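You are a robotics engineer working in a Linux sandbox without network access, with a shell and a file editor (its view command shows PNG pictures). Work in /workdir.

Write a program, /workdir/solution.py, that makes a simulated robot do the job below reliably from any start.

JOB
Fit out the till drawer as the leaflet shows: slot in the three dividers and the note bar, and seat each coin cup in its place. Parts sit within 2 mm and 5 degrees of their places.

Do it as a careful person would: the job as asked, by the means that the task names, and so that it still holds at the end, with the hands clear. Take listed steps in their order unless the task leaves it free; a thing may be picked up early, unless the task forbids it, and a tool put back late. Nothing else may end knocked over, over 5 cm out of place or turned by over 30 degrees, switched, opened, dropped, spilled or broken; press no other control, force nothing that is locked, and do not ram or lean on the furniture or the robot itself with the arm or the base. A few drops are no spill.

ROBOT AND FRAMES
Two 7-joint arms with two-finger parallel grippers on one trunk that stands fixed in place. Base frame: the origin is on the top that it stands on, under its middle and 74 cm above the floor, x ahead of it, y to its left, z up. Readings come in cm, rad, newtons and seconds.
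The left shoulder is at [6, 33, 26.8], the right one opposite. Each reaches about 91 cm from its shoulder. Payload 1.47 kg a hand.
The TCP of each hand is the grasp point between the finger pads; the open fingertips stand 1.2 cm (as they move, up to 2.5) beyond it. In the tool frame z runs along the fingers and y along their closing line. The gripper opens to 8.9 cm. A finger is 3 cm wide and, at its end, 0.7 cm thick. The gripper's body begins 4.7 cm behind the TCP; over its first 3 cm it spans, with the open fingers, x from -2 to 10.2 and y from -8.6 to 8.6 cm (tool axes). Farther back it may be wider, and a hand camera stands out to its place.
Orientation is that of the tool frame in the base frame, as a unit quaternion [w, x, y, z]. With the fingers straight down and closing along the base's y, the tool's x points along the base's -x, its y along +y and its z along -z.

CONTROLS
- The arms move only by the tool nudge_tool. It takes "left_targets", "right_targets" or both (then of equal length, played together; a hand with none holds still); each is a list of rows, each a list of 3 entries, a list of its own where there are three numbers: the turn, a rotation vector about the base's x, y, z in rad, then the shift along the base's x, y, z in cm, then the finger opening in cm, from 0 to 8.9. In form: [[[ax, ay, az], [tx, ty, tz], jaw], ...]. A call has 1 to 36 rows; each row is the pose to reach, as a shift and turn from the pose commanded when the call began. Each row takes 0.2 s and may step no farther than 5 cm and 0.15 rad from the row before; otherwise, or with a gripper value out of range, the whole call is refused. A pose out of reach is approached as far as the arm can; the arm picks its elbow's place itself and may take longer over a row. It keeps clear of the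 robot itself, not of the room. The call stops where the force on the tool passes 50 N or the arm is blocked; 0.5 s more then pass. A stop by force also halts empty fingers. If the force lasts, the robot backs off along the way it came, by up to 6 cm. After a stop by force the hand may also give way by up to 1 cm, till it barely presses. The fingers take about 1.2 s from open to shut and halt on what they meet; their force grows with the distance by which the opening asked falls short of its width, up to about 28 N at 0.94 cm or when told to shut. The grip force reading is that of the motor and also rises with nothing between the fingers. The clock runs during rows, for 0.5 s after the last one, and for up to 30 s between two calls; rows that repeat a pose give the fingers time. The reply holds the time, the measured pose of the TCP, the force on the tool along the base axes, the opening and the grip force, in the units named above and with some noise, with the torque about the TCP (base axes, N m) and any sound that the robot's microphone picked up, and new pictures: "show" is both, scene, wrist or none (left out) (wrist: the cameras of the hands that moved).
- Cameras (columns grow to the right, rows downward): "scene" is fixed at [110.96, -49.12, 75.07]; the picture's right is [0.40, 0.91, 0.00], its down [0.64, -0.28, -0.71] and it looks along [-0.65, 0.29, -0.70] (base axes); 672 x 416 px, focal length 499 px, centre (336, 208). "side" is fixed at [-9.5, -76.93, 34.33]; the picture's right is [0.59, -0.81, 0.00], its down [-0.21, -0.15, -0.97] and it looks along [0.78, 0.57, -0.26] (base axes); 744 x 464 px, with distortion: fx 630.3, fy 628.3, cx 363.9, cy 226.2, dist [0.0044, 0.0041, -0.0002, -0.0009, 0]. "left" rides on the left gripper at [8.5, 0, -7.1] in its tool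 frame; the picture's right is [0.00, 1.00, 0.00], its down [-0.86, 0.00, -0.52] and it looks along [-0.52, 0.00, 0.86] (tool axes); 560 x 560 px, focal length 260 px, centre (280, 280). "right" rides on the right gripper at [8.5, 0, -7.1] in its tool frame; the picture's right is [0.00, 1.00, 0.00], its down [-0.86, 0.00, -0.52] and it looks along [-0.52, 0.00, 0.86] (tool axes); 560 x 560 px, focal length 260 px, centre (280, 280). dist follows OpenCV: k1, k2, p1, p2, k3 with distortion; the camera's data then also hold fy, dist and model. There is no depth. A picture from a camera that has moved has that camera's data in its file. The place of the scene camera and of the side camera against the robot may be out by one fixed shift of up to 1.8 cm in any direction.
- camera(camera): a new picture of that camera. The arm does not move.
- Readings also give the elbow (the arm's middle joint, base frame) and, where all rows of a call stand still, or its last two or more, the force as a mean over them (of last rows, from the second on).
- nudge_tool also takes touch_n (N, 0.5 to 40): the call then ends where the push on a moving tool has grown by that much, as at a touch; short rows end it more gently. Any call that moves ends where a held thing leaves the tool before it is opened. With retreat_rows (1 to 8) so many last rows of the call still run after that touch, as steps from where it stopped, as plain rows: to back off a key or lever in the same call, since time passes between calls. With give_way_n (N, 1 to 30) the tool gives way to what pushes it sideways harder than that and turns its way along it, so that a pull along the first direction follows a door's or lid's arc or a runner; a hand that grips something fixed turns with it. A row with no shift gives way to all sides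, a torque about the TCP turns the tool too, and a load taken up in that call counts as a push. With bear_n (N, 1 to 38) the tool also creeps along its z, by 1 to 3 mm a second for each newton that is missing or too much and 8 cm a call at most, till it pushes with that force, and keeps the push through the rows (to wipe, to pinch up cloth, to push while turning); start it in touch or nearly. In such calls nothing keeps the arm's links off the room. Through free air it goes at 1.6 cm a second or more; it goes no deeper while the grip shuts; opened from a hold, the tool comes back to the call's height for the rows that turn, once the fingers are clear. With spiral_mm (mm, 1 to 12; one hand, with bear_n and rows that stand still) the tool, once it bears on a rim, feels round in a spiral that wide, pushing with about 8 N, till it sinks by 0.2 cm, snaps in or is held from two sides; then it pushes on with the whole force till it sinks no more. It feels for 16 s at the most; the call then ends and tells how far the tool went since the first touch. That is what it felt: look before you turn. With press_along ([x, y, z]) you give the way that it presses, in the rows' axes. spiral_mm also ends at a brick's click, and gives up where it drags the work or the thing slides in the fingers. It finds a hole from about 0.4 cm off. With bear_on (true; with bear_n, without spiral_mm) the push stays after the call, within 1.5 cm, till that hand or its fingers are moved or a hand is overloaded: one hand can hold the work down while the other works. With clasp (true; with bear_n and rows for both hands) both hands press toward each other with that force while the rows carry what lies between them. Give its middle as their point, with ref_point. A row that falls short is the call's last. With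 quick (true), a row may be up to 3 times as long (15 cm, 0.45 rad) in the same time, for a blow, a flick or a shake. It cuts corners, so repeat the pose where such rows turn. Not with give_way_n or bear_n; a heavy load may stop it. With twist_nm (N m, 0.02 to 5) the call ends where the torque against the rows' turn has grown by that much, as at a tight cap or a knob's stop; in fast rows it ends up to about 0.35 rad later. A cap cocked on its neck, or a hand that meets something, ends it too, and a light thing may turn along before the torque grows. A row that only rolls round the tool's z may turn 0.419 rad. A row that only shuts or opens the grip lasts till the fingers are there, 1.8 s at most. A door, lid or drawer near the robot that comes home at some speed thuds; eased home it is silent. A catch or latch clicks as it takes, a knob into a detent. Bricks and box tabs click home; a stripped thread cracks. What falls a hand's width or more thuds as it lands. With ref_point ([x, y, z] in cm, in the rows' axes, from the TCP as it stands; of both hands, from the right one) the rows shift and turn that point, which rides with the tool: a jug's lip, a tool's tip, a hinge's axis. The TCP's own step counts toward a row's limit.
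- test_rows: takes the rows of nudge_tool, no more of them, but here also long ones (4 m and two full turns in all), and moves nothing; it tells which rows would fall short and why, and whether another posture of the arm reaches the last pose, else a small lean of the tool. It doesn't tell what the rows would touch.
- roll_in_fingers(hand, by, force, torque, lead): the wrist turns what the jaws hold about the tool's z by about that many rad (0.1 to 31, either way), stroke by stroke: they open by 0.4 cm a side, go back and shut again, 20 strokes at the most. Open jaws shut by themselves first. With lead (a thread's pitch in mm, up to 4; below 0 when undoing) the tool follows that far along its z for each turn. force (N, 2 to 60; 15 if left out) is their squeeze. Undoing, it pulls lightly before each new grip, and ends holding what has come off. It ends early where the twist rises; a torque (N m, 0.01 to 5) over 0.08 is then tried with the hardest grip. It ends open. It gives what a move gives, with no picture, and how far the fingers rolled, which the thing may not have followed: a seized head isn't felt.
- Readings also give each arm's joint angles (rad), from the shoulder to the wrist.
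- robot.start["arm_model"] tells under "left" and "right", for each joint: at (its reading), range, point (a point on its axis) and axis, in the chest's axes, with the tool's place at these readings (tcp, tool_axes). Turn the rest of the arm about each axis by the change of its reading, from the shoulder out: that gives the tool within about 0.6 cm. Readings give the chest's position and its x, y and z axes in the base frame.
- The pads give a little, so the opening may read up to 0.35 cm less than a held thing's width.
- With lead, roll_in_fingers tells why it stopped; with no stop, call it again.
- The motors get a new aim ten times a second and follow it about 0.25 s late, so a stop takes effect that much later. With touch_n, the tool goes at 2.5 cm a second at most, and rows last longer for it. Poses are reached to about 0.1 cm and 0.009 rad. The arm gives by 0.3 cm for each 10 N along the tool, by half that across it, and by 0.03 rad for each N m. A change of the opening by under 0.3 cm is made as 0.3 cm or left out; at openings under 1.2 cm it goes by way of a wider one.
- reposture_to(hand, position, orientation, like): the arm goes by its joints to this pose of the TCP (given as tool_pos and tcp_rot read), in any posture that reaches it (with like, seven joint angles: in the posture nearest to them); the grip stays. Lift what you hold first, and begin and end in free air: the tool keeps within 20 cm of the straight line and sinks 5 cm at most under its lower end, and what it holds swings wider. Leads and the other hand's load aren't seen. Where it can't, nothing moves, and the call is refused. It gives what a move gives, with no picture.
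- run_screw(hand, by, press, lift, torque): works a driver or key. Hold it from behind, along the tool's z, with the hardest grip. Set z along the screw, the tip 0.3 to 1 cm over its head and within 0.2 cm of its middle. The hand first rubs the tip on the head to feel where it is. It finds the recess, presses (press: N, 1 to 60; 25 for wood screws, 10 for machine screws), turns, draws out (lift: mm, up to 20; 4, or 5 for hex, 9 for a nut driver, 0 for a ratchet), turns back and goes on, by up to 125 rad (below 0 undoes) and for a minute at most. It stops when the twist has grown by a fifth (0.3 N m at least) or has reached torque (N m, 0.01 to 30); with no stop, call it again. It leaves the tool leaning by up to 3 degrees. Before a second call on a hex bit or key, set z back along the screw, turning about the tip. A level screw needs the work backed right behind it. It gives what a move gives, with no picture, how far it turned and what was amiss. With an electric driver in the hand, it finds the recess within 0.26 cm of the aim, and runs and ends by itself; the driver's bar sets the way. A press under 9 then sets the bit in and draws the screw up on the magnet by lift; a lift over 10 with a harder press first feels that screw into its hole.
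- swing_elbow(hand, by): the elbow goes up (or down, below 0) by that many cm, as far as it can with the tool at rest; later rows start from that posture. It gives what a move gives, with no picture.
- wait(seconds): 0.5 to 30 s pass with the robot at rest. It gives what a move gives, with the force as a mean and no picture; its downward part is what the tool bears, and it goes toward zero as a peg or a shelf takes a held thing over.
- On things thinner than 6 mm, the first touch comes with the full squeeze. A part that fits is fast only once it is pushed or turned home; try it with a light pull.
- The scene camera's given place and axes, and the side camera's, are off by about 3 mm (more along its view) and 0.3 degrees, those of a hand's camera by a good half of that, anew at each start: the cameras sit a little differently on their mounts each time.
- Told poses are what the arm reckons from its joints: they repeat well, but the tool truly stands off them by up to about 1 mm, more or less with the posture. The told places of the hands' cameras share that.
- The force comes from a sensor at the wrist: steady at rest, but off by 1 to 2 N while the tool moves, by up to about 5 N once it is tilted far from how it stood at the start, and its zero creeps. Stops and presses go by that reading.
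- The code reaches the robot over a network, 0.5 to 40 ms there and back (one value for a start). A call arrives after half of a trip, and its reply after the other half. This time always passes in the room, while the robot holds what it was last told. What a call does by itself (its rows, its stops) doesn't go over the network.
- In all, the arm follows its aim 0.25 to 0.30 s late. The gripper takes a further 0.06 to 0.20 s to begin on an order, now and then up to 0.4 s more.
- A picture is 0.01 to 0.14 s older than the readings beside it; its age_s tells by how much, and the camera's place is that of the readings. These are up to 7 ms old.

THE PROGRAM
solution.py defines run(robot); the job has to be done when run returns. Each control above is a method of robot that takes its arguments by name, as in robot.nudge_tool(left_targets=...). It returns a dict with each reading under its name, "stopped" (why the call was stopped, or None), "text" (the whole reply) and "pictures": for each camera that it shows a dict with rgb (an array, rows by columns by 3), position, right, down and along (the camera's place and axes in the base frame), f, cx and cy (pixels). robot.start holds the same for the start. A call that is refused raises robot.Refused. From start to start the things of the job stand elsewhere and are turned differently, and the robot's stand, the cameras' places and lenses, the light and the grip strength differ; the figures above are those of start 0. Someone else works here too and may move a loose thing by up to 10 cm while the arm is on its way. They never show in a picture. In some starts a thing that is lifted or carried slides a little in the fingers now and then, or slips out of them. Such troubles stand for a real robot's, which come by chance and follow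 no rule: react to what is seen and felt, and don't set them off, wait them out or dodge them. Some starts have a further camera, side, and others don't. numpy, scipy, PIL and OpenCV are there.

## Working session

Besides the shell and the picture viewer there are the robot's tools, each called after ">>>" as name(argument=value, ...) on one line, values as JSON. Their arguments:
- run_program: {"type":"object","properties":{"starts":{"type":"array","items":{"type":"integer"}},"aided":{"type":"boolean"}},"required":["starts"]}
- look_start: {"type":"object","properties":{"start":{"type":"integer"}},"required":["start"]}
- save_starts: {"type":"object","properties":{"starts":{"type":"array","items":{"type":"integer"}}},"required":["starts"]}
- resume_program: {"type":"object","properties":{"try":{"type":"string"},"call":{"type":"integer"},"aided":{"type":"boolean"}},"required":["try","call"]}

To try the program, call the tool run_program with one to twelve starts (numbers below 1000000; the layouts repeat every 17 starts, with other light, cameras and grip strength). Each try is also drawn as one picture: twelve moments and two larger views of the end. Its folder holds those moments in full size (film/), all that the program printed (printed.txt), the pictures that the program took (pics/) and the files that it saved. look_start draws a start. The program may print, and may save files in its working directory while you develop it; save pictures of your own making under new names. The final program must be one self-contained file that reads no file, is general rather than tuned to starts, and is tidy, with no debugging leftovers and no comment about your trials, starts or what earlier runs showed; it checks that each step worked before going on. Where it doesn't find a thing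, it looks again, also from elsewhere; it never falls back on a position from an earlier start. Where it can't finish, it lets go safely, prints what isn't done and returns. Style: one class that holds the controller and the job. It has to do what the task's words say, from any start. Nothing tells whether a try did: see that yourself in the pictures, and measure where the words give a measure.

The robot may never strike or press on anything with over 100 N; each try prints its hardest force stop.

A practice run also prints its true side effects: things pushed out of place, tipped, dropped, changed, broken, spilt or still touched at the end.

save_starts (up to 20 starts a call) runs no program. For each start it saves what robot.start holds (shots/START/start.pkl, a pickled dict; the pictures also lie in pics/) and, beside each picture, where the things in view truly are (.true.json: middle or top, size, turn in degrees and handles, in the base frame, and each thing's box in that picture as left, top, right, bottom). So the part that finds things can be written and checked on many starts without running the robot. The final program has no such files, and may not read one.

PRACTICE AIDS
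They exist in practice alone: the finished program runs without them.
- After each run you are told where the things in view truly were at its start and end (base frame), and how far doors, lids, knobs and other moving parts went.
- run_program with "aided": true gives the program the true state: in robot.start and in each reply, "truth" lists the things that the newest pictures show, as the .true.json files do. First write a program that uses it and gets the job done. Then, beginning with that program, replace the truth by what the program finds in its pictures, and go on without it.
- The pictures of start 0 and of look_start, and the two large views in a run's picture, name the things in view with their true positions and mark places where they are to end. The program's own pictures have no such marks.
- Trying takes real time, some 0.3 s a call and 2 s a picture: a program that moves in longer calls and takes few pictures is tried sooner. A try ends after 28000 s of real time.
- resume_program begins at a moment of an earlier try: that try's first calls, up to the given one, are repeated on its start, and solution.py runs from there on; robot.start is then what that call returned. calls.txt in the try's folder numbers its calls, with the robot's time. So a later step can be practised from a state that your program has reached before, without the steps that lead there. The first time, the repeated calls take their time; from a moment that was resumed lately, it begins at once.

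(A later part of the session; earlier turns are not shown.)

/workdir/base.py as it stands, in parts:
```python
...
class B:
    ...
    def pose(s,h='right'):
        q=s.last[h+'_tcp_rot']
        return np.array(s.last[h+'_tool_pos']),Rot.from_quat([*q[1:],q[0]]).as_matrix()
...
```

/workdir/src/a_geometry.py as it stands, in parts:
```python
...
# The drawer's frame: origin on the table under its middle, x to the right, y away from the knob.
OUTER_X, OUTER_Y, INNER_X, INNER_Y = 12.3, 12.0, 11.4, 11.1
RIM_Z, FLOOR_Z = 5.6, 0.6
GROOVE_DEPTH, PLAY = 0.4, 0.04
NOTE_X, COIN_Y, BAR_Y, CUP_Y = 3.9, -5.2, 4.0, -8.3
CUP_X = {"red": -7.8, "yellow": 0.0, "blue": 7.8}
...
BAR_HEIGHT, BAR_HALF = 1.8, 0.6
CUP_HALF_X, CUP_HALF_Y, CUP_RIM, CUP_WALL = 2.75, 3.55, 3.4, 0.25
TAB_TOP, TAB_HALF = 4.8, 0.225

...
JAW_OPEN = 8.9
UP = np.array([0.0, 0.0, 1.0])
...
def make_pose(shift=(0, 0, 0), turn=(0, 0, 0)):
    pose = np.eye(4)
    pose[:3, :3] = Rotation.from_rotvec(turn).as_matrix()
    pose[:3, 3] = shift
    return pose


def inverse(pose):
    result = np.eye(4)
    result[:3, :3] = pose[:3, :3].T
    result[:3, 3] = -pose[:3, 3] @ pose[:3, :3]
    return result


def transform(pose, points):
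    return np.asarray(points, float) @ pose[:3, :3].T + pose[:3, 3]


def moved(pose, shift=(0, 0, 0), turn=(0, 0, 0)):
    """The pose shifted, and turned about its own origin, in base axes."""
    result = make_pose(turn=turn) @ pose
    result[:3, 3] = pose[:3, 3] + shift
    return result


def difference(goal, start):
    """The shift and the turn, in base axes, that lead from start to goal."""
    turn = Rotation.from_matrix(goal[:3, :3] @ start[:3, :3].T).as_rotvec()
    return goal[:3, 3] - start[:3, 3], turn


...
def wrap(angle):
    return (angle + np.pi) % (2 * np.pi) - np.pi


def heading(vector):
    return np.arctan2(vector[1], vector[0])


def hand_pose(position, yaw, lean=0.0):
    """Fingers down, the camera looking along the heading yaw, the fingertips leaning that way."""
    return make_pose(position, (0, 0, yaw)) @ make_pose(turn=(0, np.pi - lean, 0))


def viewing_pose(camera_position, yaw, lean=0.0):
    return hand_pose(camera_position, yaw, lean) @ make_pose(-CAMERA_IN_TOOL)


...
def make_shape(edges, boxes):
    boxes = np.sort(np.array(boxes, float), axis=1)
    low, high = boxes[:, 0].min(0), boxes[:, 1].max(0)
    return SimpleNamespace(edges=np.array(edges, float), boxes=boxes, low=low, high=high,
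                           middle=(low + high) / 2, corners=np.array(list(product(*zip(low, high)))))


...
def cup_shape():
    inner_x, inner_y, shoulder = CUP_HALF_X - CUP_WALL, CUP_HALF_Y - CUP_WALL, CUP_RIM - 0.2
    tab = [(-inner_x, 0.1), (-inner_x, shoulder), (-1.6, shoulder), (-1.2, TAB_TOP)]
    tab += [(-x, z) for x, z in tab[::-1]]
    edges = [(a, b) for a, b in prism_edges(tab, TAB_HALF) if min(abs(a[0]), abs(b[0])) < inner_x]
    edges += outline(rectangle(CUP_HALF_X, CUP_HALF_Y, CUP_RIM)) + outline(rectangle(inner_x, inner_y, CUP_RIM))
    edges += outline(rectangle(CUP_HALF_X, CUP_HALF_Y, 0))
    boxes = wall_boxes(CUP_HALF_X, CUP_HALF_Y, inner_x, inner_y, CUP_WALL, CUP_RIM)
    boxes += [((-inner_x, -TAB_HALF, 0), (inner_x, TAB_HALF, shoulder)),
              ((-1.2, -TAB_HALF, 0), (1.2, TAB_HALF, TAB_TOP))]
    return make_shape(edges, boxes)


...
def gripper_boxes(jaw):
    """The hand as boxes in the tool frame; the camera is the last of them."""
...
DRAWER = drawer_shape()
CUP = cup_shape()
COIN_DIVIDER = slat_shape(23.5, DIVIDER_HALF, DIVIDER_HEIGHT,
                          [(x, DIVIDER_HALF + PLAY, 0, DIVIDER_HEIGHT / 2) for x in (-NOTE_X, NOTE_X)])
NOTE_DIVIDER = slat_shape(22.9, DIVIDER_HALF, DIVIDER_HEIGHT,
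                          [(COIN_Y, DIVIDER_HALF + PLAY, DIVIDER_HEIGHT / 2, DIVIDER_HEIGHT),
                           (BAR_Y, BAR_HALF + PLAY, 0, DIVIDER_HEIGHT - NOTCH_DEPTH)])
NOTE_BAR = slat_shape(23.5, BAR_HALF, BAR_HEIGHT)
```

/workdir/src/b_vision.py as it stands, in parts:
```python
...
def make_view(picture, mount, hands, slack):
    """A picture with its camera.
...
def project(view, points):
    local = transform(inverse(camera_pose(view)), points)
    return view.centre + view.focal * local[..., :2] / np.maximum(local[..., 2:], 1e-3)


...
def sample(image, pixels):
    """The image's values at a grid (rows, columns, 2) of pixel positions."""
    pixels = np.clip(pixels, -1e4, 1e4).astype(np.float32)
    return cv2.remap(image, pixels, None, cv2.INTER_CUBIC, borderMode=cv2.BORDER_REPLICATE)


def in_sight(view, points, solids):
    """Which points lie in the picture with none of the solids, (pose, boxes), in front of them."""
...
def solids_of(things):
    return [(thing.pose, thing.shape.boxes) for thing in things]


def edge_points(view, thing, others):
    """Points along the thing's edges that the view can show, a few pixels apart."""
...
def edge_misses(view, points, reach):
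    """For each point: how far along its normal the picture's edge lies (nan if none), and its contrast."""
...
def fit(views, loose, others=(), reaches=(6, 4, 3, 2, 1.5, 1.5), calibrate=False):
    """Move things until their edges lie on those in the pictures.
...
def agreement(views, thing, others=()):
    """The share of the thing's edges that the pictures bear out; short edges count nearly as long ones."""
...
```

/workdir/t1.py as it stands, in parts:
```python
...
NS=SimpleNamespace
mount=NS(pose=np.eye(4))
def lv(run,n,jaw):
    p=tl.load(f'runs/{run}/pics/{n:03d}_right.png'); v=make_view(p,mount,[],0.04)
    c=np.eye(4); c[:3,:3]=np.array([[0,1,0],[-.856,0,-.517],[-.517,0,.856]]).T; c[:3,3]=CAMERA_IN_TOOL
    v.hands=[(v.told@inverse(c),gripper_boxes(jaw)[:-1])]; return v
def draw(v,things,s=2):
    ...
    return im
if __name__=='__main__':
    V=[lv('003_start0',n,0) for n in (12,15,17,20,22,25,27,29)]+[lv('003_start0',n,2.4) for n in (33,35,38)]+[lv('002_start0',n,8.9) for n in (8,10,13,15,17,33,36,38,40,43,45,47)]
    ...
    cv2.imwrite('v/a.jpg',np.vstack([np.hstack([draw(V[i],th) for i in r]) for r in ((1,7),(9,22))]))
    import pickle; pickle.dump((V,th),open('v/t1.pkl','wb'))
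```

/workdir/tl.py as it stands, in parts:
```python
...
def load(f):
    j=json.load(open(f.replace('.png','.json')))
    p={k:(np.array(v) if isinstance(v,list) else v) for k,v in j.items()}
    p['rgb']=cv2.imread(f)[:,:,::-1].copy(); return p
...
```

```bash
cd /workdir
python3 - <<'E'
import re
s=open('t1.py').read()
s=s[:s.index("if __name__")]
s=s.replace("p=tl.load(f'runs/{run}/pics/{n:03d}_right.png'); v=","p=LOG[run][n]; v=")
s=s.replace("mount=NS(","import pickle\nLOG={r:[list(x['pictures'].values())[0] for x in pickle.load(open(f'runs/{r}/log.pkl','rb'))] for r in ('002_start0','003_start0')}\nmount=NS(")
s+='''
def setup():
    V=[lv('003_start0',n,0) for n in range(2,10)]+[lv('003_start0',n,2.4) for n in (10,11,12)]+[lv('002_start0',n,8.9) for n in (1,2,3,4,5,12,13,14,15,16,17,18)]
    d=np.radians
    T=lambda s,p,y:NS(shape=s,pose=make_pose(p,(0,0,d(y))))
    th=[T(DRAWER,(54.9,-17,0),-1),T(COIN_DIVIDER,(27,-21.8,.6),96),T(NOTE_DIVIDER,(22.7,-22.2,.6),96),T(NOTE_DIVIDER,(31.3,-21.3,.6),-84),T(NOTE_BAR,(35.7,-20.8,2.6),96),T(CUP,(82.4,-12.1,1.2),50),T(CUP,(75.1,-31.6,1.2),161),T(CUP,(77.8,-21,1.2),91)]
    board=NS(shape=make_shape([((0,0,0),(1,0,0))],[((-9.25,-13.25,0),(9.25,13.25,1.7))]),pose=make_pose((29.2,-21.5,0),(0,0,d(6))))
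    return V,th,board
'''
open('t1.py','w').write(s)
E
cat > t2.py <<'E'
exec(open('t1.py').read())
V,th,board=setup()
fit(V,[(t,[1,1,1,.1,.1,.1]) for t in th],[board],calibrate=True,reaches=(6,4,3,2,2,1.5,1.5,1.5))
# per edge offsets in 3D (two directions across the edge) and a pixel bias toward the darker side
for name,ts in (('drawer',th[:1]),('coin',th[1:2]),('note',th[2:4]),('bar',th[4:5]),('cup',th[5:])):
    data={}
    for t in ts:
        for v in V:
            P=edge_points(v,t,[o for o in th+[board] if o is not t])
            if not len(P.local): continue
            m,c=edge_misses(v,P,2)
            J=np.stack([np.sum((project(v,transform(t.pose,P.local+.01*e))-P.pixels)*P.normal,1)/.01 for e in np.eye(3)],1)
            for e in np.unique(P.edge):
                k=(P.edge==e)&np.isfinite(m)&~P.crowded&(c>10)
                if k.sum(): data.setdefault(e,[]).append((J[k].mean(0),np.median(m[k]),k.sum()))
    print(name)
    for e,L in sorted(data.items()):
        if len(L)<5: continue
        A=np.array([l[0] for l in L]);b=np.array([l[1] for l in L])
        x=np.linalg.solve(A.T@A+np.eye(3)*5,A.T@b)
        print('  ',ts[0].shape.edges[e].ravel().round(2).tolist(),len(L),(x*10).round(2),'rms',np.std(A@x-b).round(2))
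E
python3 t2.py
```

```text
drawer
   [-12.3, -12.0, 5.6, 12.3, -12.0, 5.6] 17 [-0.    0.2  -0.28] rms 0.32
   [12.3, -12.0, 5.6, 12.3, 12.0, 5.6] 15 [-0.36  0.   -0.1 ] rms 0.19
   [12.3, 12.0, 5.6, -12.3, 12.0, 5.6] 19 [ 0.   -0.53  0.27] rms 0.14
   [-12.3, 12.0, 5.6, -12.3, -12.0, 5.6] 19 [ 0.29 -0.   -0.21] rms 0.21
   [-12.3, -12.0, 0.6, -12.3, -12.0, 5.6] 6 [ 0.24 -0.06  0.  ] rms 0.38
   [-12.3, 12.0, 0.6, -12.3, 12.0, 5.6] 5 [ 0.04 -0.13 -0.  ] rms 0.09
   [-11.4, -11.1, 5.6, -4.24, -11.1, 5.6] 11 [-0.   -0.29 -0.48] rms 0.3
   [-3.56, -11.1, 5.6, 3.56, -11.1, 5.6] 11 [ 0.   -0.09 -0.14] rms 0.09
   [4.24, -11.1, 5.6, 11.4, -11.1, 5.6] 13 [-0.   -0.17 -0.29] rms 0.16
   [-4.24, -11.5, 5.6, -3.56, -11.5, 5.6] 8 [-0.   -0.   -0.04] rms 0.06
   [3.56, -11.5, 5.6, 4.24, -11.5, 5.6] 10 [ 0.   -0.03 -0.06] rms 0.1
   [-4.24, -11.1, 5.6, -4.24, -11.5, 5.6] 8 [ 0.06  0.   -0.1 ] rms 0.14
   [-3.56, -11.1, 5.6, -3.56, -11.5, 5.6] 8 [0.16 0.   0.37] rms 0.1
   [3.56, -11.1, 5.6, 3.56, -11.5, 5.6] 10 [-0.27  0.    0.19] rms 0.18
   [4.24, -11.1, 5.6, 4.24, -11.5, 5.6] 10 [-0.17 -0.    0.13] rms 0.22
   [-4.24, -11.1, 5.6, -4.24, -11.1, 1.1] 9 [ 0.04 -0.14  0.  ] rms 0.19
   [-3.56, -11.1, 5.6, -3.56, -11.1, 1.1] 8 [ 0.16  0.12 -0.  ] rms 0.2
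   [3.56, -11.1, 5.6, 3.56, -11.1, 1.1] 11 [-0.31 -0.05 -0.  ] rms 0.34
   [4.24, -11.1, 5.6, 4.24, -11.1, 1.1] 9 [-0.05 -0.07 -0.  ] rms 0.18
   [-11.4, 11.1, 5.6, -4.24, 11.1, 5.6] 16 [-0.   -0.01  0.03] rms 0.08
   [-3.56, 11.1, 5.6, 3.56, 11.1, 5.6] 14 [-0.    0.01 -0.07] rms 0.12
   [4.24, 11.1, 5.6, 11.4, 11.1, 5.6] 16 [ 0.   -0.01  0.14] rms 0.12
   [-4.24, 11.5, 5.6, -3.56, 11.5, 5.6] 12 [ 0.   -0.04  0.12] rms 0.16
   [3.56, 11.5, 5.6, 4.24, 11.5, 5.6] 13 [ 0.   -0.08  0.11] rms 0.13
   [-4.24, 11.1, 5.6, -4.24, 11.5, 5.6] 10 [ 0.16 -0.   -0.15] rms 0.36
   [-3.56, 11.1, 5.6, -3.56, 11.5, 5.6] 10 [0.27 0.   0.42] rms 0.13
   [3.56, 11.1, 5.6, 3.56, 11.5, 5.6] 10 [-0.38 -0.    0.3 ] rms 0.11
   [4.24, 11.1, 5.6, 4.24, 11.5, 5.6] 10 [-0.13 -0.    0.07] rms 0.17
   [-4.24, 11.1, 5.6, -4.24, 11.1, 1.1] 16 [ 0.04  0.04 -0.  ] rms 0.15
   [-3.56, 11.1, 5.6, -3.56, 11.1, 1.1] 16 [ 0.13 -0.07 -0.  ] rms 0.2
   [3.56, 11.1, 5.6, 3.56, 11.1, 1.1] 15 [-0.22 -0.08 -0.  ] rms 0.16
   [4.24, 11.1, 5.6, 4.24, 11.1, 1.1] 16 [-0.06  0.06  0.  ] rms 0.09
   [-11.4, -11.1, 5.6, -11.4, -5.54, 5.6] 14 [-0.12 -0.   -0.  ] rms 0.31
   [-11.4, -4.86, 5.6, -11.4, 3.36, 5.6] 15 [-0.13 -0.    0.05] rms 0.32
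   [-11.4, 4.64, 5.6, -11.4, 11.1, 5.6] 16 [-0.3   0.    0.19] rms 0.51
   [-11.8, -5.54, 5.6, -11.8, -4.86, 5.6] 13 [-0.16  0.   -0.6 ] rms 0.41
   [-11.8, 3.36, 5.6, -11.8, 4.64, 5.6] 12 [-0.09  0.   -0.23] rms 0.21
   [-11.4, -5.54, 5.6, -11.8, -5.54, 5.6] 9 [-0.    0.02 -0.11] rms 0.16
   [-11.4, -4.86, 5.6, -11.8, -4.86, 5.6] 10 [-0.    0.15  0.13] rms 0.14
   [-11.4, 3.36, 5.6, -11.8, 3.36, 5.6] 11 [-0.   -0.13  0.1 ] rms 0.12
   [-11.4, 4.64, 5.6, -11.8, 4.64, 5.6] 9 [-0.    0.1   0.08] rms 0.22
   [-11.4, -5.54, 5.6, -11.4, -5.54, 1.1] 10 [-0.03 -0.04 -0.  ] rms 0.14
   [-11.4, -4.86, 5.6, -11.4, -4.86, 1.1] 12 [ 0.14  0.27 -0.  ] rms 0.3
   [-11.4, 3.36, 5.6, -11.4, 3.36, 1.1] 9 [ 0.21 -0.3   0.  ] rms 0.2
   [-11.4, 4.64, 5.6, -11.4, 4.64, 1.1] 13 [-0.29  0.34 -0.  ] rms 0.31
   [11.4, -11.1, 5.6, 11.4, -5.54, 5.6] 14 [ 0.12  0.   -0.08] rms 0.17
   [11.4, -4.86, 5.6, 11.4, 3.36, 5.6] 15 [ 0.29 -0.   -0.11] rms 0.27
   [11.4, 4.64, 5.6, 11.4, 11.1, 5.6] 14 [ 0.14 -0.    0.2 ] rms 0.22
   [11.8, -5.54, 5.6, 11.8, -4.86, 5.6] 13 [-0.08  0.   -0.29] rms 0.2
   [11.8, 3.36, 5.6, 11.8, 4.64, 5.6] 11 [-0.08 -0.   -0.22] rms 0.19
   [11.4, -5.54, 5.6, 11.8, -5.54, 5.6] 13 [ 0.   -0.05 -0.3 ] rms 0.21
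   [11.4, -4.86, 5.6, 11.8, -4.86, 5.6] 13 [-0.    0.19  0.06] rms 0.15
   [11.4, 3.36, 5.6, 11.8, 3.36, 5.6] 12 [ 0.   -0.28  0.24] rms 0.15
   [11.4, 4.64, 5.6, 11.8, 4.64, 5.6] 13 [0.   0.03 0.01] rms 0.18
   [11.4, -5.54, 5.6, 11.4, -5.54, 1.1] 11 [ 0.    0.02 -0.  ] rms 0.08
   [11.4, -4.86, 5.6, 11.4, -4.86, 1.1] 14 [-0.25  0.22 -0.  ] rms 0.42
   [11.4, 3.36, 5.6, 11.4, 3.36, 1.1] 11 [-0.   -0.25  0.  ] rms 0.13
   [11.4, 4.64, 5.6, 11.4, 4.64, 1.1] 14 [ 0.21  0.12 -0.  ] rms 0.12
coin
   [11.75, -0.3, 4.5, 4.24, -0.3, 4.5] 7 [-0.    0.06  0.09] rms 0.07
   [4.24, -0.3, 4.5, 4.24, -0.3, 2.25] 6 [-0.12 -0.18 -0.  ] rms 0.41
   [3.56, -0.3, 4.5, -3.56, -0.3, 4.5] 7 [ 0.   -0.01  0.07] rms 0.05
   [-3.56, -0.3, 2.25, -4.24, -0.3, 2.25] 5 [-0.    0.5  -0.54] rms 0.09
   [-4.24, -0.3, 4.5, -11.75, -0.3, 4.5] 8 [0.   0.03 0.14] rms 0.09
   [-11.75, -0.3, 4.5, -11.75, -0.3, 0.0] 5 [ 0.43 -0.24  0.  ] rms 0.16
   [11.75, 0.3, 4.5, 4.24, 0.3, 4.5] 7 [ 0.   -1.21  0.53] rms 0.15
   [4.24, 0.3, 4.5, 4.24, 0.3, 2.25] 5 [ 0.47 -0.66 -0.  ] rms 0.53
   [3.56, 0.3, 4.5, -3.56, 0.3, 4.5] 7 [ 0.   -1.19  0.53] rms 0.06
   [-4.24, 0.3, 4.5, -11.75, 0.3, 4.5] 7 [-0.   -0.65 -0.13] rms 0.49
   [11.75, -0.3, 4.5, 11.75, 0.3, 4.5] 6 [-0.51  0.    1.38] rms 0.08
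   [4.24, -0.3, 4.5, 4.24, 0.3, 4.5] 6 [-0.33 -0.    0.12] rms 0.13
   [3.56, -0.3, 4.5, 3.56, 0.3, 4.5] 6 [-0.41  0.    0.93] rms 0.19
   [-3.56, -0.3, 4.5, -3.56, 0.3, 4.5] 6 [-0.32  0.   -0.16] rms 0.19
   [-11.75, -0.3, 4.5, -11.75, 0.3, 4.5] 5 [0.26 0.   0.91] rms 0.17
note
   [-5.54, -0.3, 0.0, -5.54, -0.3, 2.25] 6 [-0.3  -0.16  0.  ] rms 0.2
   [-5.54, -0.3, 2.25, -4.86, -0.3, 2.25] 7 [ 0.   -0.05  0.68] rms 0.54
   [-4.86, -0.3, 2.25, -4.86, -0.3, 0.0] 8 [-0.21  0.13  0.  ] rms 0.25
   [11.45, -0.3, 0.0, 11.45, -0.3, 4.5] 9 [-0.16 -0.16 -0.  ] rms 0.23
   [11.45, -0.3, 4.5, 4.64, -0.3, 4.5] 14 [ 0.   -0.23  0.16] rms 0.14
   [4.64, -0.3, 4.5, 4.64, -0.3, 3.7] 8 [ 0.54  0.24 -0.  ] rms 0.66
   [4.64, -0.3, 3.7, 3.36, -0.3, 3.7] 13 [-0.   0.1 -0.2] rms 0.14
   [3.36, -0.3, 3.7, 3.36, -0.3, 4.5] 5 [ 0.28  1.07 -0.  ] rms 0.51
   [3.36, -0.3, 4.5, -11.45, -0.3, 4.5] 15 [-0.    0.12  0.03] rms 0.1
   [-11.45, -0.3, 4.5, -11.45, -0.3, 0.0] 8 [ 0.22 -0.32  0.  ] rms 0.32
   [11.45, 0.3, 0.0, 11.45, 0.3, 4.5] 7 [-0.09 -0.02 -0.  ] rms 0.11
   [11.45, 0.3, 4.5, 4.64, 0.3, 4.5] 15 [0.   0.2  0.08] rms 0.11
   [4.64, 0.3, 3.7, 3.36, 0.3, 3.7] 13 [-0.   -0.08 -0.11] rms 0.09
   [3.36, 0.3, 4.5, -11.45, 0.3, 4.5] 15 [ 0.   -0.11 -0.01] rms 0.09
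   [11.45, -0.3, 4.5, 11.45, 0.3, 4.5] 13 [-0.09 -0.    0.41] rms 0.34
   [4.64, -0.3, 4.5, 4.64, 0.3, 4.5] 10 [ 0.13  0.   -0.54] rms 0.46
   [4.64, -0.3, 3.7, 4.64, 0.3, 3.7] 6 [0.05 0.   0.61] rms 0.19
   [3.36, -0.3, 4.5, 3.36, 0.3, 4.5] 9 [ 0.04 -0.   -0.59] rms 0.36
   [-11.45, -0.3, 4.5, -11.45, 0.3, 4.5] 9 [0.33 0.   0.84] rms 0.15
bar
   [-11.75, -0.6, 0.0, 11.75, -0.6, 0.0] 11 [-0.   -0.24  1.  ] rms 0.26
   [11.75, -0.6, 1.8, -11.75, -0.6, 1.8] 14 [-0.    0.17 -0.24] rms 0.14
   [-11.75, -0.6, 1.8, -11.75, -0.6, 0.0] 6 [ 1.04 -0.22 -0.  ] rms 0.06
   [11.75, 0.6, 1.8, -11.75, 0.6, 1.8] 12 [ 0.   -0.13 -0.31] rms 0.26
   [11.75, -0.6, 1.8, 11.75, 0.6, 1.8] 9 [ 0.22 -0.   -0.16] rms 0.12
   [-11.75, -0.6, 1.8, -11.75, 0.6, 1.8] 11 [-0.27  0.   -0.56] rms 0.28
cup
   [-2.5, -0.22, 3.2, -1.6, -0.22, 3.2] 15 [-0.   -0.06  0.51] rms 0.18
   [-1.6, -0.22, 3.2, -1.2, -0.22, 4.8] 8 [ 0.18 -0.13 -0.04] rms 0.19
   [-1.2, -0.22, 4.8, 1.2, -0.22, 4.8] 14 [-0.   -0.07 -0.43] rms 0.27
   [1.2, -0.22, 4.8, 1.6, -0.22, 3.2] 7 [-0.06  0.13 -0.02] rms 0.32
   [1.6, -0.22, 3.2, 2.5, -0.22, 3.2] 12 [-0.    0.03 -0.17] rms 0.51
   [-2.5, 0.22, 3.2, -1.6, 0.22, 3.2] 13 [0.   0.1  0.23] rms 0.25
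   [-1.6, 0.22, 3.2, -1.2, 0.22, 4.8] 8 [-0.15  0.24  0.04] rms 0.18
   [-1.2, 0.22, 4.8, 1.2, 0.22, 4.8] 15 [ 0.    0.1  -0.59] rms 0.21
   [1.2, 0.22, 4.8, 1.6, 0.22, 3.2] 10 [-0.33 -0.11 -0.08] rms 0.36
   [1.6, 0.22, 3.2, 2.5, 0.22, 3.2] 13 [-0.    0.15 -0.29] rms 0.42
   [-1.6, -0.22, 3.2, -1.6, 0.22, 3.2] 10 [-0.38  0.    1.45] rms 0.15
   [-1.2, -0.22, 4.8, -1.2, 0.22, 4.8] 11 [ 0.02 -0.   -0.48] rms 0.24
   [1.2, -0.22, 4.8, 1.2, 0.22, 4.8] 10 [-0.06 -0.   -0.81] rms 0.46
   [1.6, -0.22, 3.2, 1.6, 0.22, 3.2] 6 [ 0.36 -0.    1.67] rms 0.07
   [-2.75, -3.55, 3.4, 2.75, -3.55, 3.4] 8 [ 0.  -0.   0.1] rms 0.62
   [2.75, -3.55, 3.4, 2.75, 3.55, 3.4] 10 [-0.14  0.   -0.44] rms 0.31
   [2.75, 3.55, 3.4, -2.75, 3.55, 3.4] 11 [ 0.    0.12 -0.22] rms 0.23
   [-2.75, 3.55, 3.4, -2.75, -3.55, 3.4] 13 [-0.14 -0.    0.05] rms 0.23
   [-2.5, -3.3, 3.4, 2.5, -3.3, 3.4] 6 [ 0.    0.13 -1.39] rms 0.29
   [2.5, -3.3, 3.4, 2.5, 3.3, 3.4] 7 [-0.39  0.   -0.8 ] rms 0.32
   [2.5, 3.3, 3.4, -2.5, 3.3, 3.4] 11 [ 0.   -0.25 -0.34] rms 0.21
   [-2.5, 3.3, 3.4, -2.5, -3.3, 3.4] 8 [ 0.19 -0.   -0.07] rms 0.11
   [-2.75, -3.55, 0.0, 2.75, -3.55, 0.0] 7 [0.   0.04 3.05] rms 0.28
   [2.75, -3.55, 0.0, 2.75, 3.55, 0.0] 9 [-0.2   0.    1.21] rms 1.05
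   [2.75, 3.55, 0.0, -2.75, 3.55, 0.0] 15 [ 0.   -0.13  1.31] rms 0.6
   [-2.75, 3.55, 0.0, -2.75, -3.55, 0.0] 14 [ 0.1  -0.   -0.03] rms 0.25
```

```bash
cd /workdir; python3 - <<'E'
s=open('src/a_geometry.py').read()
s=s.replace("12.3, 12.0, 11.4, 11.1","12.27, 11.97, 11.4, 11.1").replace("0.4, 0.04","0.4, 0.05").replace("2.75, 3.55, 3.4, 0.25","2.75, 3.55, 3.5, 0.25")
s=s.replace("TAB_TOP, TAB_HALF = 4.8, 0.225","TAB_TOP, TAB_HALF = 4.8, 0.235")
s=s.replace('''    return SimpleNamespace(edges=np.array(edges, float), boxes=boxes, low=low, high=high,
''','''    dots = np.concatenate([np.linspace(a, b, 2 + int(np.linalg.norm(np.subtract(b, a)) / 0.7)) for a, b in edges])
    return SimpleNamespace(edges=np.array(edges, float), boxes=boxes, low=low, high=high, dots=dots,
''')
s=s.replace("CUP_RIM - 0.2\n","CUP_RIM - 0.18\n")
open('src/a_geometry.py','w').write(s)
E
cat > src/c_search.py <<'E'
def pictured_plane(view, z, centre, half, cell):
    """The picture laid onto a square of the level plane at height z: its colours, points and what is in sight."""
    steps = np.arange(-half, half, cell)
    points = np.stack([*np.meshgrid(steps + centre[0], steps + centre[1]), np.full((len(steps),) * 2, z)], -1)
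    seen = in_sight(view, points.reshape(-1, 3), ()).reshape(points.shape[:2])
    return sample(view.rgb, project(view, points)), points, seen


def outline_matches(view, shape, rest, level, centre, half, count, cell=0.25):
    """The likeliest poses of a shape that rests like rest, by its edges in the level plane at that height."""
    edges = transform(rest, shape.edges)
    edges = edges[np.all(np.abs(edges[..., 2] - level) < 0.2, axis=1), :, :2]
    radius = np.linalg.norm(edges, axis=2).max()
    image, points, seen = pictured_plane(view, level, centre, half + radius, cell)
    gradient = np.stack([cv2.Sobel(image, cv2.CV_32F, *order) / 8 for order in ((1, 0), (0, 1))], -1)
    energy = np.sum(gradient ** 2, axis=(2, 3)) + 1e-6
    strength = cv2.erode(seen.astype(np.float32), None) * energy / (energy + 40)
    reach = int(radius / cell) + 2
    best, best_yaw = np.zeros_like(strength), np.zeros_like(strength)
    lengths = np.abs(edges[:, 1] - edges[:, 0])
    for yaw in np.arange(0, np.pi, min(0.35 / radius, 0.1)):
        axes = np.array([[np.cos(yaw), np.sin(yaw)], [-np.sin(yaw), np.cos(yaw)]], np.float32)
        score = 0
        for axis in (0, 1):
            stencil = np.zeros((2 * reach + 1,) * 2, np.uint8)
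            lines = (edges[lengths.argmax(axis=1) == axis] @ axes / cell + reach) * 16
            cv2.polylines(stencil, np.int32(lines.round()), False, 255, 1, cv2.LINE_AA, 4)
            square = np.sum(np.tensordot(gradient, axes[1 - axis], 1) ** 2, axis=2) / energy
            stencil = stencil.astype(np.float32) * lengths[:, axis].sum() / max(stencil.sum(), 1)
            score += cv2.filter2D(strength * square ** 4, -1, stencil, borderType=cv2.BORDER_CONSTANT)
        best_yaw[score > best] = yaw
        best = np.maximum(best, score)
    poses = []
    for _ in range(count):
        peak = np.unravel_index(best.argmax(), best.shape)
        poses.append(make_pose((*points[peak][:2], 0), best_yaw[peak] * UP) @ rest)
        apart = np.abs(transform(inverse(make_pose(points[peak], best_yaw[peak] * UP)), points))
        best[(apart[..., 0] < radius / 2) & (apart[..., 1] < 0.7)] = 0
    return poses


def colour_names(rgb):
    """For each colour, the cup colour that it is: an index into CUP_X, or -1."""
    hue, saturation, value = np.moveaxis(cv2.cvtColor(np.float32(rgb).clip(0, 255), cv2.COLOR_RGB2HSV), -1, 0)
    red = ((hue < 11) | (hue > 340)) & (saturation > 0.5)
    yellow = (hue > 42) & (hue < 70) & (saturation > 0.5)
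    blue = (hue > 200) & (hue < 245) & (saturation > 0.52)
    return np.select([value < 18, red, yellow, blue], [-1, 0, 1, 2], -1)


def surface_colours(views, thing, others):
    """The colours that the pictures show on the middles of the thing's larger faces."""
    points = []
    for low, high in thing.shape.boxes:
        for axis in range(3):
            if np.all(np.delete(high - low, axis) > 1.0):
                shares = [(-0.001, 1.001) if k == axis else (0.2, 0.4, 0.6, 0.8) for k in range(3)]
                points += [low + share * (high - low) for share in np.array(list(product(*shares)))]
    points = transform(thing.pose, points)
    solids = solids_of([thing, *(t for t in others if t is not thing)])
    return np.concatenate([sample(view.rgb, project(view, points)[None])[0][in_sight(view, points, solids)]
                           for view in views])


E
cat > t3.py <<'E'
exec(open('t1.py').read()+open('src/c_search.py').read())
V,th,board=setup()
def show(t): return f"{t.pose[:3,3]} {Rotation.from_matrix(t.pose[:3,:3]).as_euler('xyz',True).round(1)}"
v=V[0]; t0=time.time()
for p in outline_matches(v,DRAWER,np.eye(4),RIM_Z,(55,-18),20,3):
    for k in range(4):
        t=NS(shape=DRAWER,pose=p@make_pose(turn=k*np.pi/2*UP)); fit([v],[(t,[1,1,.1,.003,.003,.1])],reaches=(4,3,2,1.5))
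        print(show(t),agreement([v],t).round(2)); v.sway=np.eye(4)
print(time.time()-t0)
vs=[V[9],V[8]]
for name,sh,z in (('coin',COIN_DIVIDER,.55),('note',NOTE_DIVIDER,.55),('bar',NOTE_BAR,2.55)):
    t0=time.time()
    for p in outline_matches(vs[0],sh,make_pose((0,0,z)),z+sh.high[2],(28,-21),14,6):
        for k in range(2 if name=='note' else 1):
            t=NS(shape=sh,pose=p@make_pose(turn=k*np.pi*UP)); fit(vs,[(t,[1,1,.2,.02,.01,.1])],[th[0],board],reaches=(4,3,2,1.5))
            print(name,show(t),agreement(vs,t,[th[0],board]).round(2),np.median(surface_colours(vs,t,[th[0],board]),0))
            for v in vs: v.sway=np.eye(4)
    print(time.time()-t0)
import glob
ims=[]
for s in (0,1,2,3,4,5,6,7,9,10,11,12,13,14,15,16,17,18,19):
  for c in ('right','left'):
    im=cv2.imread(f'shots/{s}/pics/000_{c}.png'); n=colour_names(cv2.GaussianBlur(im[:,:,::-1].astype(np.float32),(0,0),.6))
    for k,col in enumerate(((255,0,255),(0,255,0),(255,255,0))): im[n==k]=col
    if c=='right' and s in (5,10,12,15,11,4) or c=='left' and s in (0,1,2,3,6,7,9,13,14,16,17,18): ims.append(im[60:480])
cv2.imwrite('v/a.jpg',cv2.resize(np.vstack([np.hstack(ims[i:i+6]) for i in (0,6,12)]),None,fx=.58,fy=.58,interpolation=cv2.INTER_AREA))
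E
python3 t3.py
```

```text
[ 55.019 -17.056  -0.087] [ -0.1   0.  179.2] 0.84
[ 55.176 -17.224   0.11 ] [ -0.5   0.  -91.3] 0.28
[ 55.014 -17.055  -0.087] [ 0.1 -0.  -0.8] 0.97
[ 55.183 -17.203   0.114] [ 0.5 -0.1 88.7] 0.3
[ 55.034 -16.187  -0.078] [ -0.   -0.  179.1] 0.49
[ 55.145 -16.169   0.129] [ -0.2   0.1 -91.6] 0.23
[ 55.034 -16.19   -0.077] [ 0.   0.  -0.8] 0.47
[ 55.145 -16.199   0.117] [ 0.2 -0.1 88.4] 0.27
[ 55.006 -17.929  -0.082] [ -0.2  -0.  179.1] 0.54
[ 55.281 -17.842   0.229] [ -0.4  -0.1 -90.9] 0.27
[ 55.011 -17.912  -0.073] [ 0.   0.  -0.9] 0.47
[ 55.277 -17.855   0.235] [ 0.4  0.1 89.1] 0.28
3.4022083282470703
coin [ 31.536 -21.771   0.516] [-2.  -0.1 96.1] 0.61 [86.857 79.371 68.235]
coin [ 27.153 -21.808   0.277] [-1.7 -0.2 96.1] 0.78 [46.923 33.525 23.679]
coin [ 42.21 -18.34   0.9 ] [ 0.1 -0.1 90.6] 0.14 [78.999 81.245 76.705]
coin [ 32.349 -21.989   0.717] [-2.6  0.3 95.3] 0.27 [120.242 106.409  80.324]
coin [ 22.763 -21.933   0.383] [-0.5 -0.3 96. ] 0.71 [82.283 75.593 66.536]
coin [ 32.426 -28.438   0.543] [-4.2  0.3 96.1] 0.45 [88.93  91.43  80.562]
1.3218367099761963
note [ 27.169 -21.612   0.392] [-1.8  0.  96.2] 0.59 [48.209 37.392 26.208]
note [ 27.067 -21.466   0.257] [  1.5  -0.4 -83.5] 0.62 [47.815 35.496 26.315]
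note [ 31.544 -21.337   0.443] [-2.4  0.6 96.4] 0.66 [85.085 77.586 67.095]
note [ 31.361 -21.426   0.482] [ -0.2  -0.7 -83.6] 0.76 [86.054 78.945 67.798]
note [ 42.242 -17.835   1.07 ] [-0.8 -0.5 89.5] 0.19 [81.078 82.125 76.403]
note [ 42.304 -17.623   1.136] [  2.    0.1 -90.9] 0.23 [77.357 79.27  76.045]
note [ 32.197 -21.596   0.574] [ 0.5 -0.4 94.5] 0.28 [112.099  92.775  67.558]
note [ 32.17  -21.478   0.45 ] [ -0.3  -0.1 -85.4] 0.32 [111.401  93.722  69.888]
note [ 22.731 -22.255   0.369] [ 0.2 -0.2 96. ] 0.9 [81.928 74.36  64.661]
note [ 22.733 -22.259   0.346] [  0.    0.2 -83.9] 0.79 [79.4   73.222 64.254]
note [ 32.218 -27.165   0.414] [-3.4  0.1 96.1] 0.54 [88.58  82.53  71.485]
note [ 32.155 -27.107   0.432] [  2.5  -0.4 -83.7] 0.38 [87.506 83.2   72.841]
1.401628017425537
bar [ 31.399 -21.445   2.491] [ 0.8  0.1 96. ] 0.5 [91.096 83.512 72.76 ]
bar [ 42.236 -18.11    2.409] [ 0.4 -0.1 90.8] 0.13 [85.671 82.911 83.604]
bar [ 27.644 -21.867   2.403] [ 0.3 -0.8 95.2] 0.31 [61.737 49.939 36.234]
bar [ 25.55  -22.045   2.394] [ 1.2 -0.1 94.8] 0.26 [109.392  90.984  65.789]
bar [ 32.253 -21.39    2.421] [-1.1 -0.8 96.9] 0.33 [110.203  92.114  67.682]
bar [ 31.915 -27.755   2.109] [-0.2  0.4 96.1] 0.5 [94.062 92.528 89.864]
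1.3030710220336914
```

View /workdir/v/a.jpg

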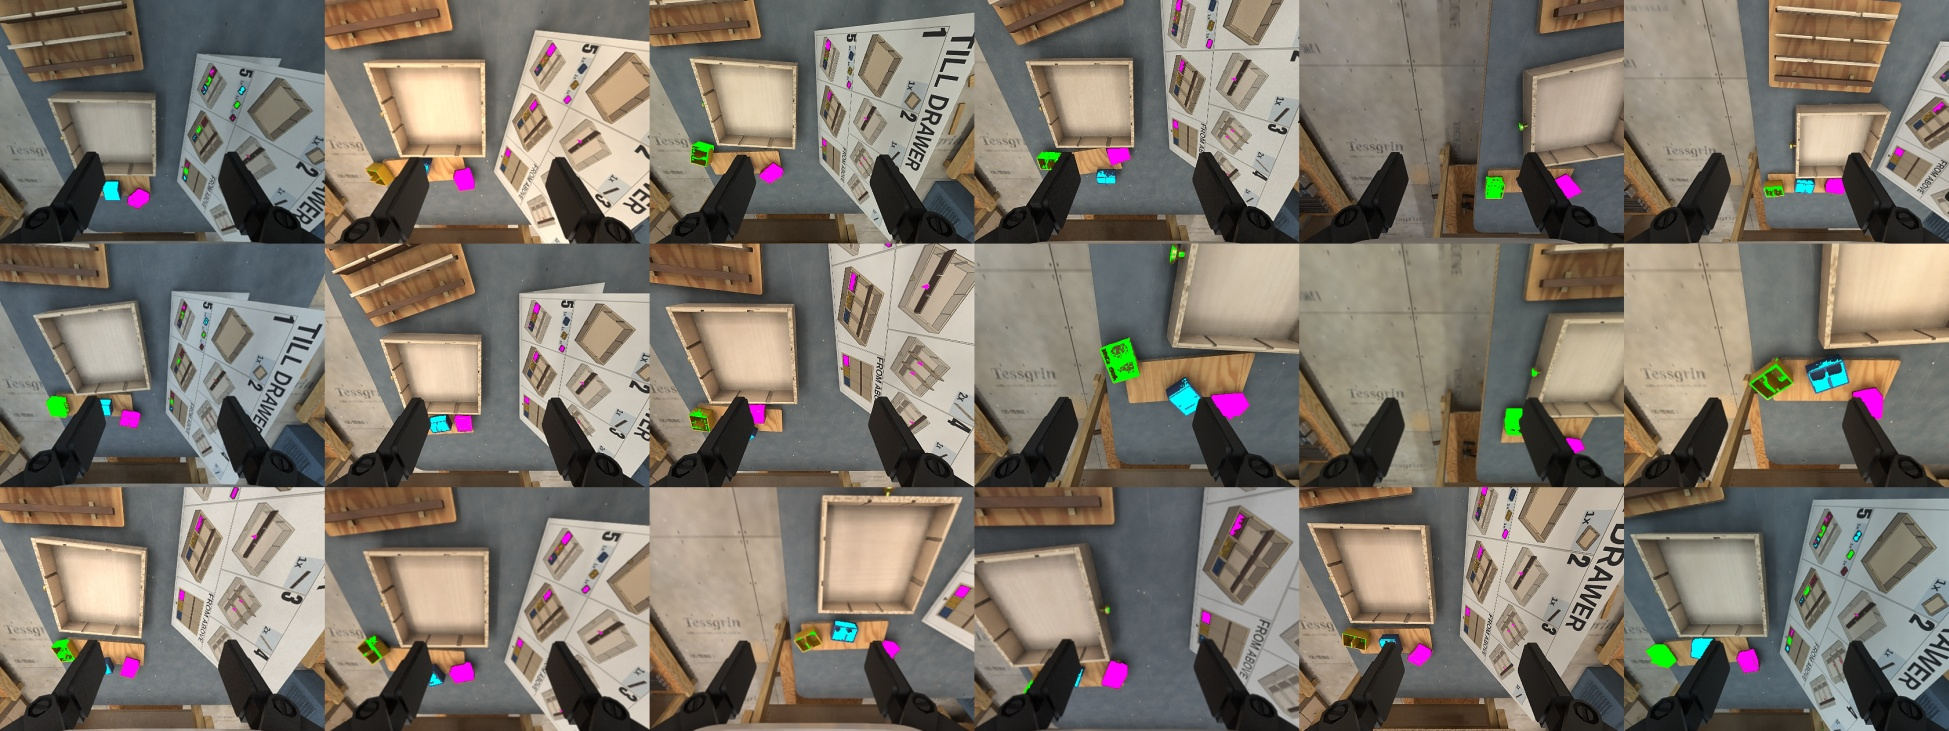

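```bash
cd /workdir; cat > src/d_motion.py <<'E'
# ------------------------------------------------------------------------------------ the robot

class TillFitter:
    """Controls the robot and does the job. A step that goes wrong raises RuntimeError."""

    def __init__(self, robot):
        self.robot = robot
        self.reading = robot.start
        self.shoulder = {hand: np.add(robot.start["chest position"], robot.start["arm_model"][hand]["point"][0])
                         for hand in ("left", "right")}
        self.jaw = dict.fromkeys(self.shoulder, JAW_OPEN)
        self.mount = {hand: SimpleNamespace(pose=np.eye(4), gain=np.ones(3)) for hand in self.shoulder}
        self.held = {}
        self.drawer = None
        self.parts = []

    # ---- moving

    def tool(self, hand="right"):
        w, x, y, z = self.reading[hand + "_tcp_rot"]
        return make_pose(self.reading[hand + "_tool_pos"], Rotation.from_quat([x, y, z, w]).as_rotvec())

    def width(self, hand="right"):
        return self.reading[hand + "_width"]

    def nudge(self, rows, hand="right", **options):
        """Play rows of (shift, turn). Tells whether they ran to their end, and notices a lost part."""
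        targets = [[np.asarray(turn, float).tolist(), np.asarray(shift, float).tolist(), float(self.jaw[hand])]
                   for shift, turn in rows]
        self.reading = self.robot.nudge_tool(**{hand + "_targets": targets}, **options)
        for holder, hold in list(self.held.items()):
            if self.width(holder) < hold.width - 0.25:
                del self.held[holder]
                hold.part.known = False
                raise RuntimeError(f"the {hold.part.name} slipped out of the fingers")
            hold.part.pose = self.tool(holder) @ hold.grip
        return self.reading["stopped"] is None

    def wrist_roll(self, pose, hand="right"):
        """Roughly the last joint's angle at this pose."""
        return wrap(np.pi - self.yaw(pose) + heading(pose[:3, 3] - self.shoulder[hand]))

    @staticmethod
    def yaw(pose):
        """The heading in which the camera looks once the tool's lean is taken out."""
        w, _, _, z = np.roll(Rotation.from_matrix(pose[:3, :3] @ np.diag([-1, 1, -1])).as_quat(), 1)
        return 2 * np.arctan2(z, w)

    def path(self, start, goal, hand, step):
        """Poses along the straight way, which turns the way round that the wrist allows."""
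        swing = wrap(heading(goal[:3, 3] - self.shoulder[hand]) - heading(start[:3, 3] - self.shoulder[hand]))
        spin = self.wrist_roll(start, hand) - self.wrist_roll(goal, hand) + swing
        shift, lean = difference(moved(goal, turn=-spin * UP), start)
        count = int(np.ceil(max(np.linalg.norm(shift) / step, (abs(spin) + np.linalg.norm(lean)) / 0.13, 1)))
        return [moved(moved(start, shift * share, lean * share), turn=spin * share * UP)
                for share in np.arange(1, count + 1) / count]

    def follow(self, poses, hand="right", **options):
        """Go through the poses. Tells whether nothing stopped the hand."""
        base = self.tool(hand)
        for first in range(0, len(poses), 22):
            batch = poses[first:first + 22]
            if not self.nudge([difference(pose, base) for pose in batch], hand, **options):
                return False
            base = batch[-1]
        return True

    def move(self, *goals, hand="right", step=3.5):
        """Go through free air by way of the goals."""
        poses = [self.tool(hand)]
        for goal in goals:
            poses += self.path(poses[-1], goal, hand, step)
        free = self.follow(poses[1:] + poses[-1:], hand)
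        shift, turn = difference(goals[-1], self.tool(hand))
        if not free or np.linalg.norm(shift) > 0.8 or np.linalg.norm(turn) > 0.04:
            raise RuntimeError(f"the {hand} hand did not get to {goals[-1][:3, 3].round(1)}")

    def set_jaw(self, opening, hand="right"):
        self.jaw[hand] = opening
        self.nudge([(np.zeros(3), np.zeros(3))], hand)

    # ---- looking

    def look(self, hand="right", slack=0.04):
        picture = self.robot.camera(camera=hand)["pictures"][hand]
        hands = [(self.tool(h), gripper_boxes(self.width(h))[:-1 if h == hand else None]) for h in self.shoulder]
        return make_view(picture, self.mount[hand], hands, slack)

E
cat src/a_geometry.py src/b_vision.py src/c_search.py src/d_motion.py > solution.py; cat >> solution.py <<'E'
def run(robot):
    import pickle
    f=TillFitter(robot); d=np.radians; log=[]
    def look(h='right'):
        v=f.look(h); v.rgb=v.rgb.round().astype(np.uint8); log.append(v)
    L=f.tool('left'); f.move(moved(L,(0,0,max(0,35-L[2,3]))),hand_pose((34,12,36),0),hand='left')
    R=f.tool(); f.move(moved(R,(0,0,max(0,30-R[2,3]))))
    home=hand_pose((48,-25,28),np.pi); q=Rotation.from_matrix(home[:3,:3]).as_quat()
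    f.reading=robot.reposture_to(hand='right',position=home[:3,3].tolist(),orientation=np.roll(q,1).tolist(),like=[0,0,0,1.7,0,1.4,0])
    f.set_jaw(0)
    for c,y,l in (((66,-18,32),180,0),((55,-7,26),270,0),((55,-28,26),90,0),((28,-31,26),90,0),((38,-21,25),180,0),((72,-22,26),180,0),((82,-22,26),180,-.25),((74,-33,26),90,0)):
        f.move(viewing_pose(c,d(y),l)); look(); print(f.reading['right_joint angles'])
    f.move(hand_pose((55,-17,11),d(90)))
    f.move(viewing_pose((37,1,30),d(-20),.25),hand='left'); look('left'); print(f.reading['left_joint angles'])
    pickle.dump(log,open('log.pkl','wb'))
E
```

```text
(no output)
```

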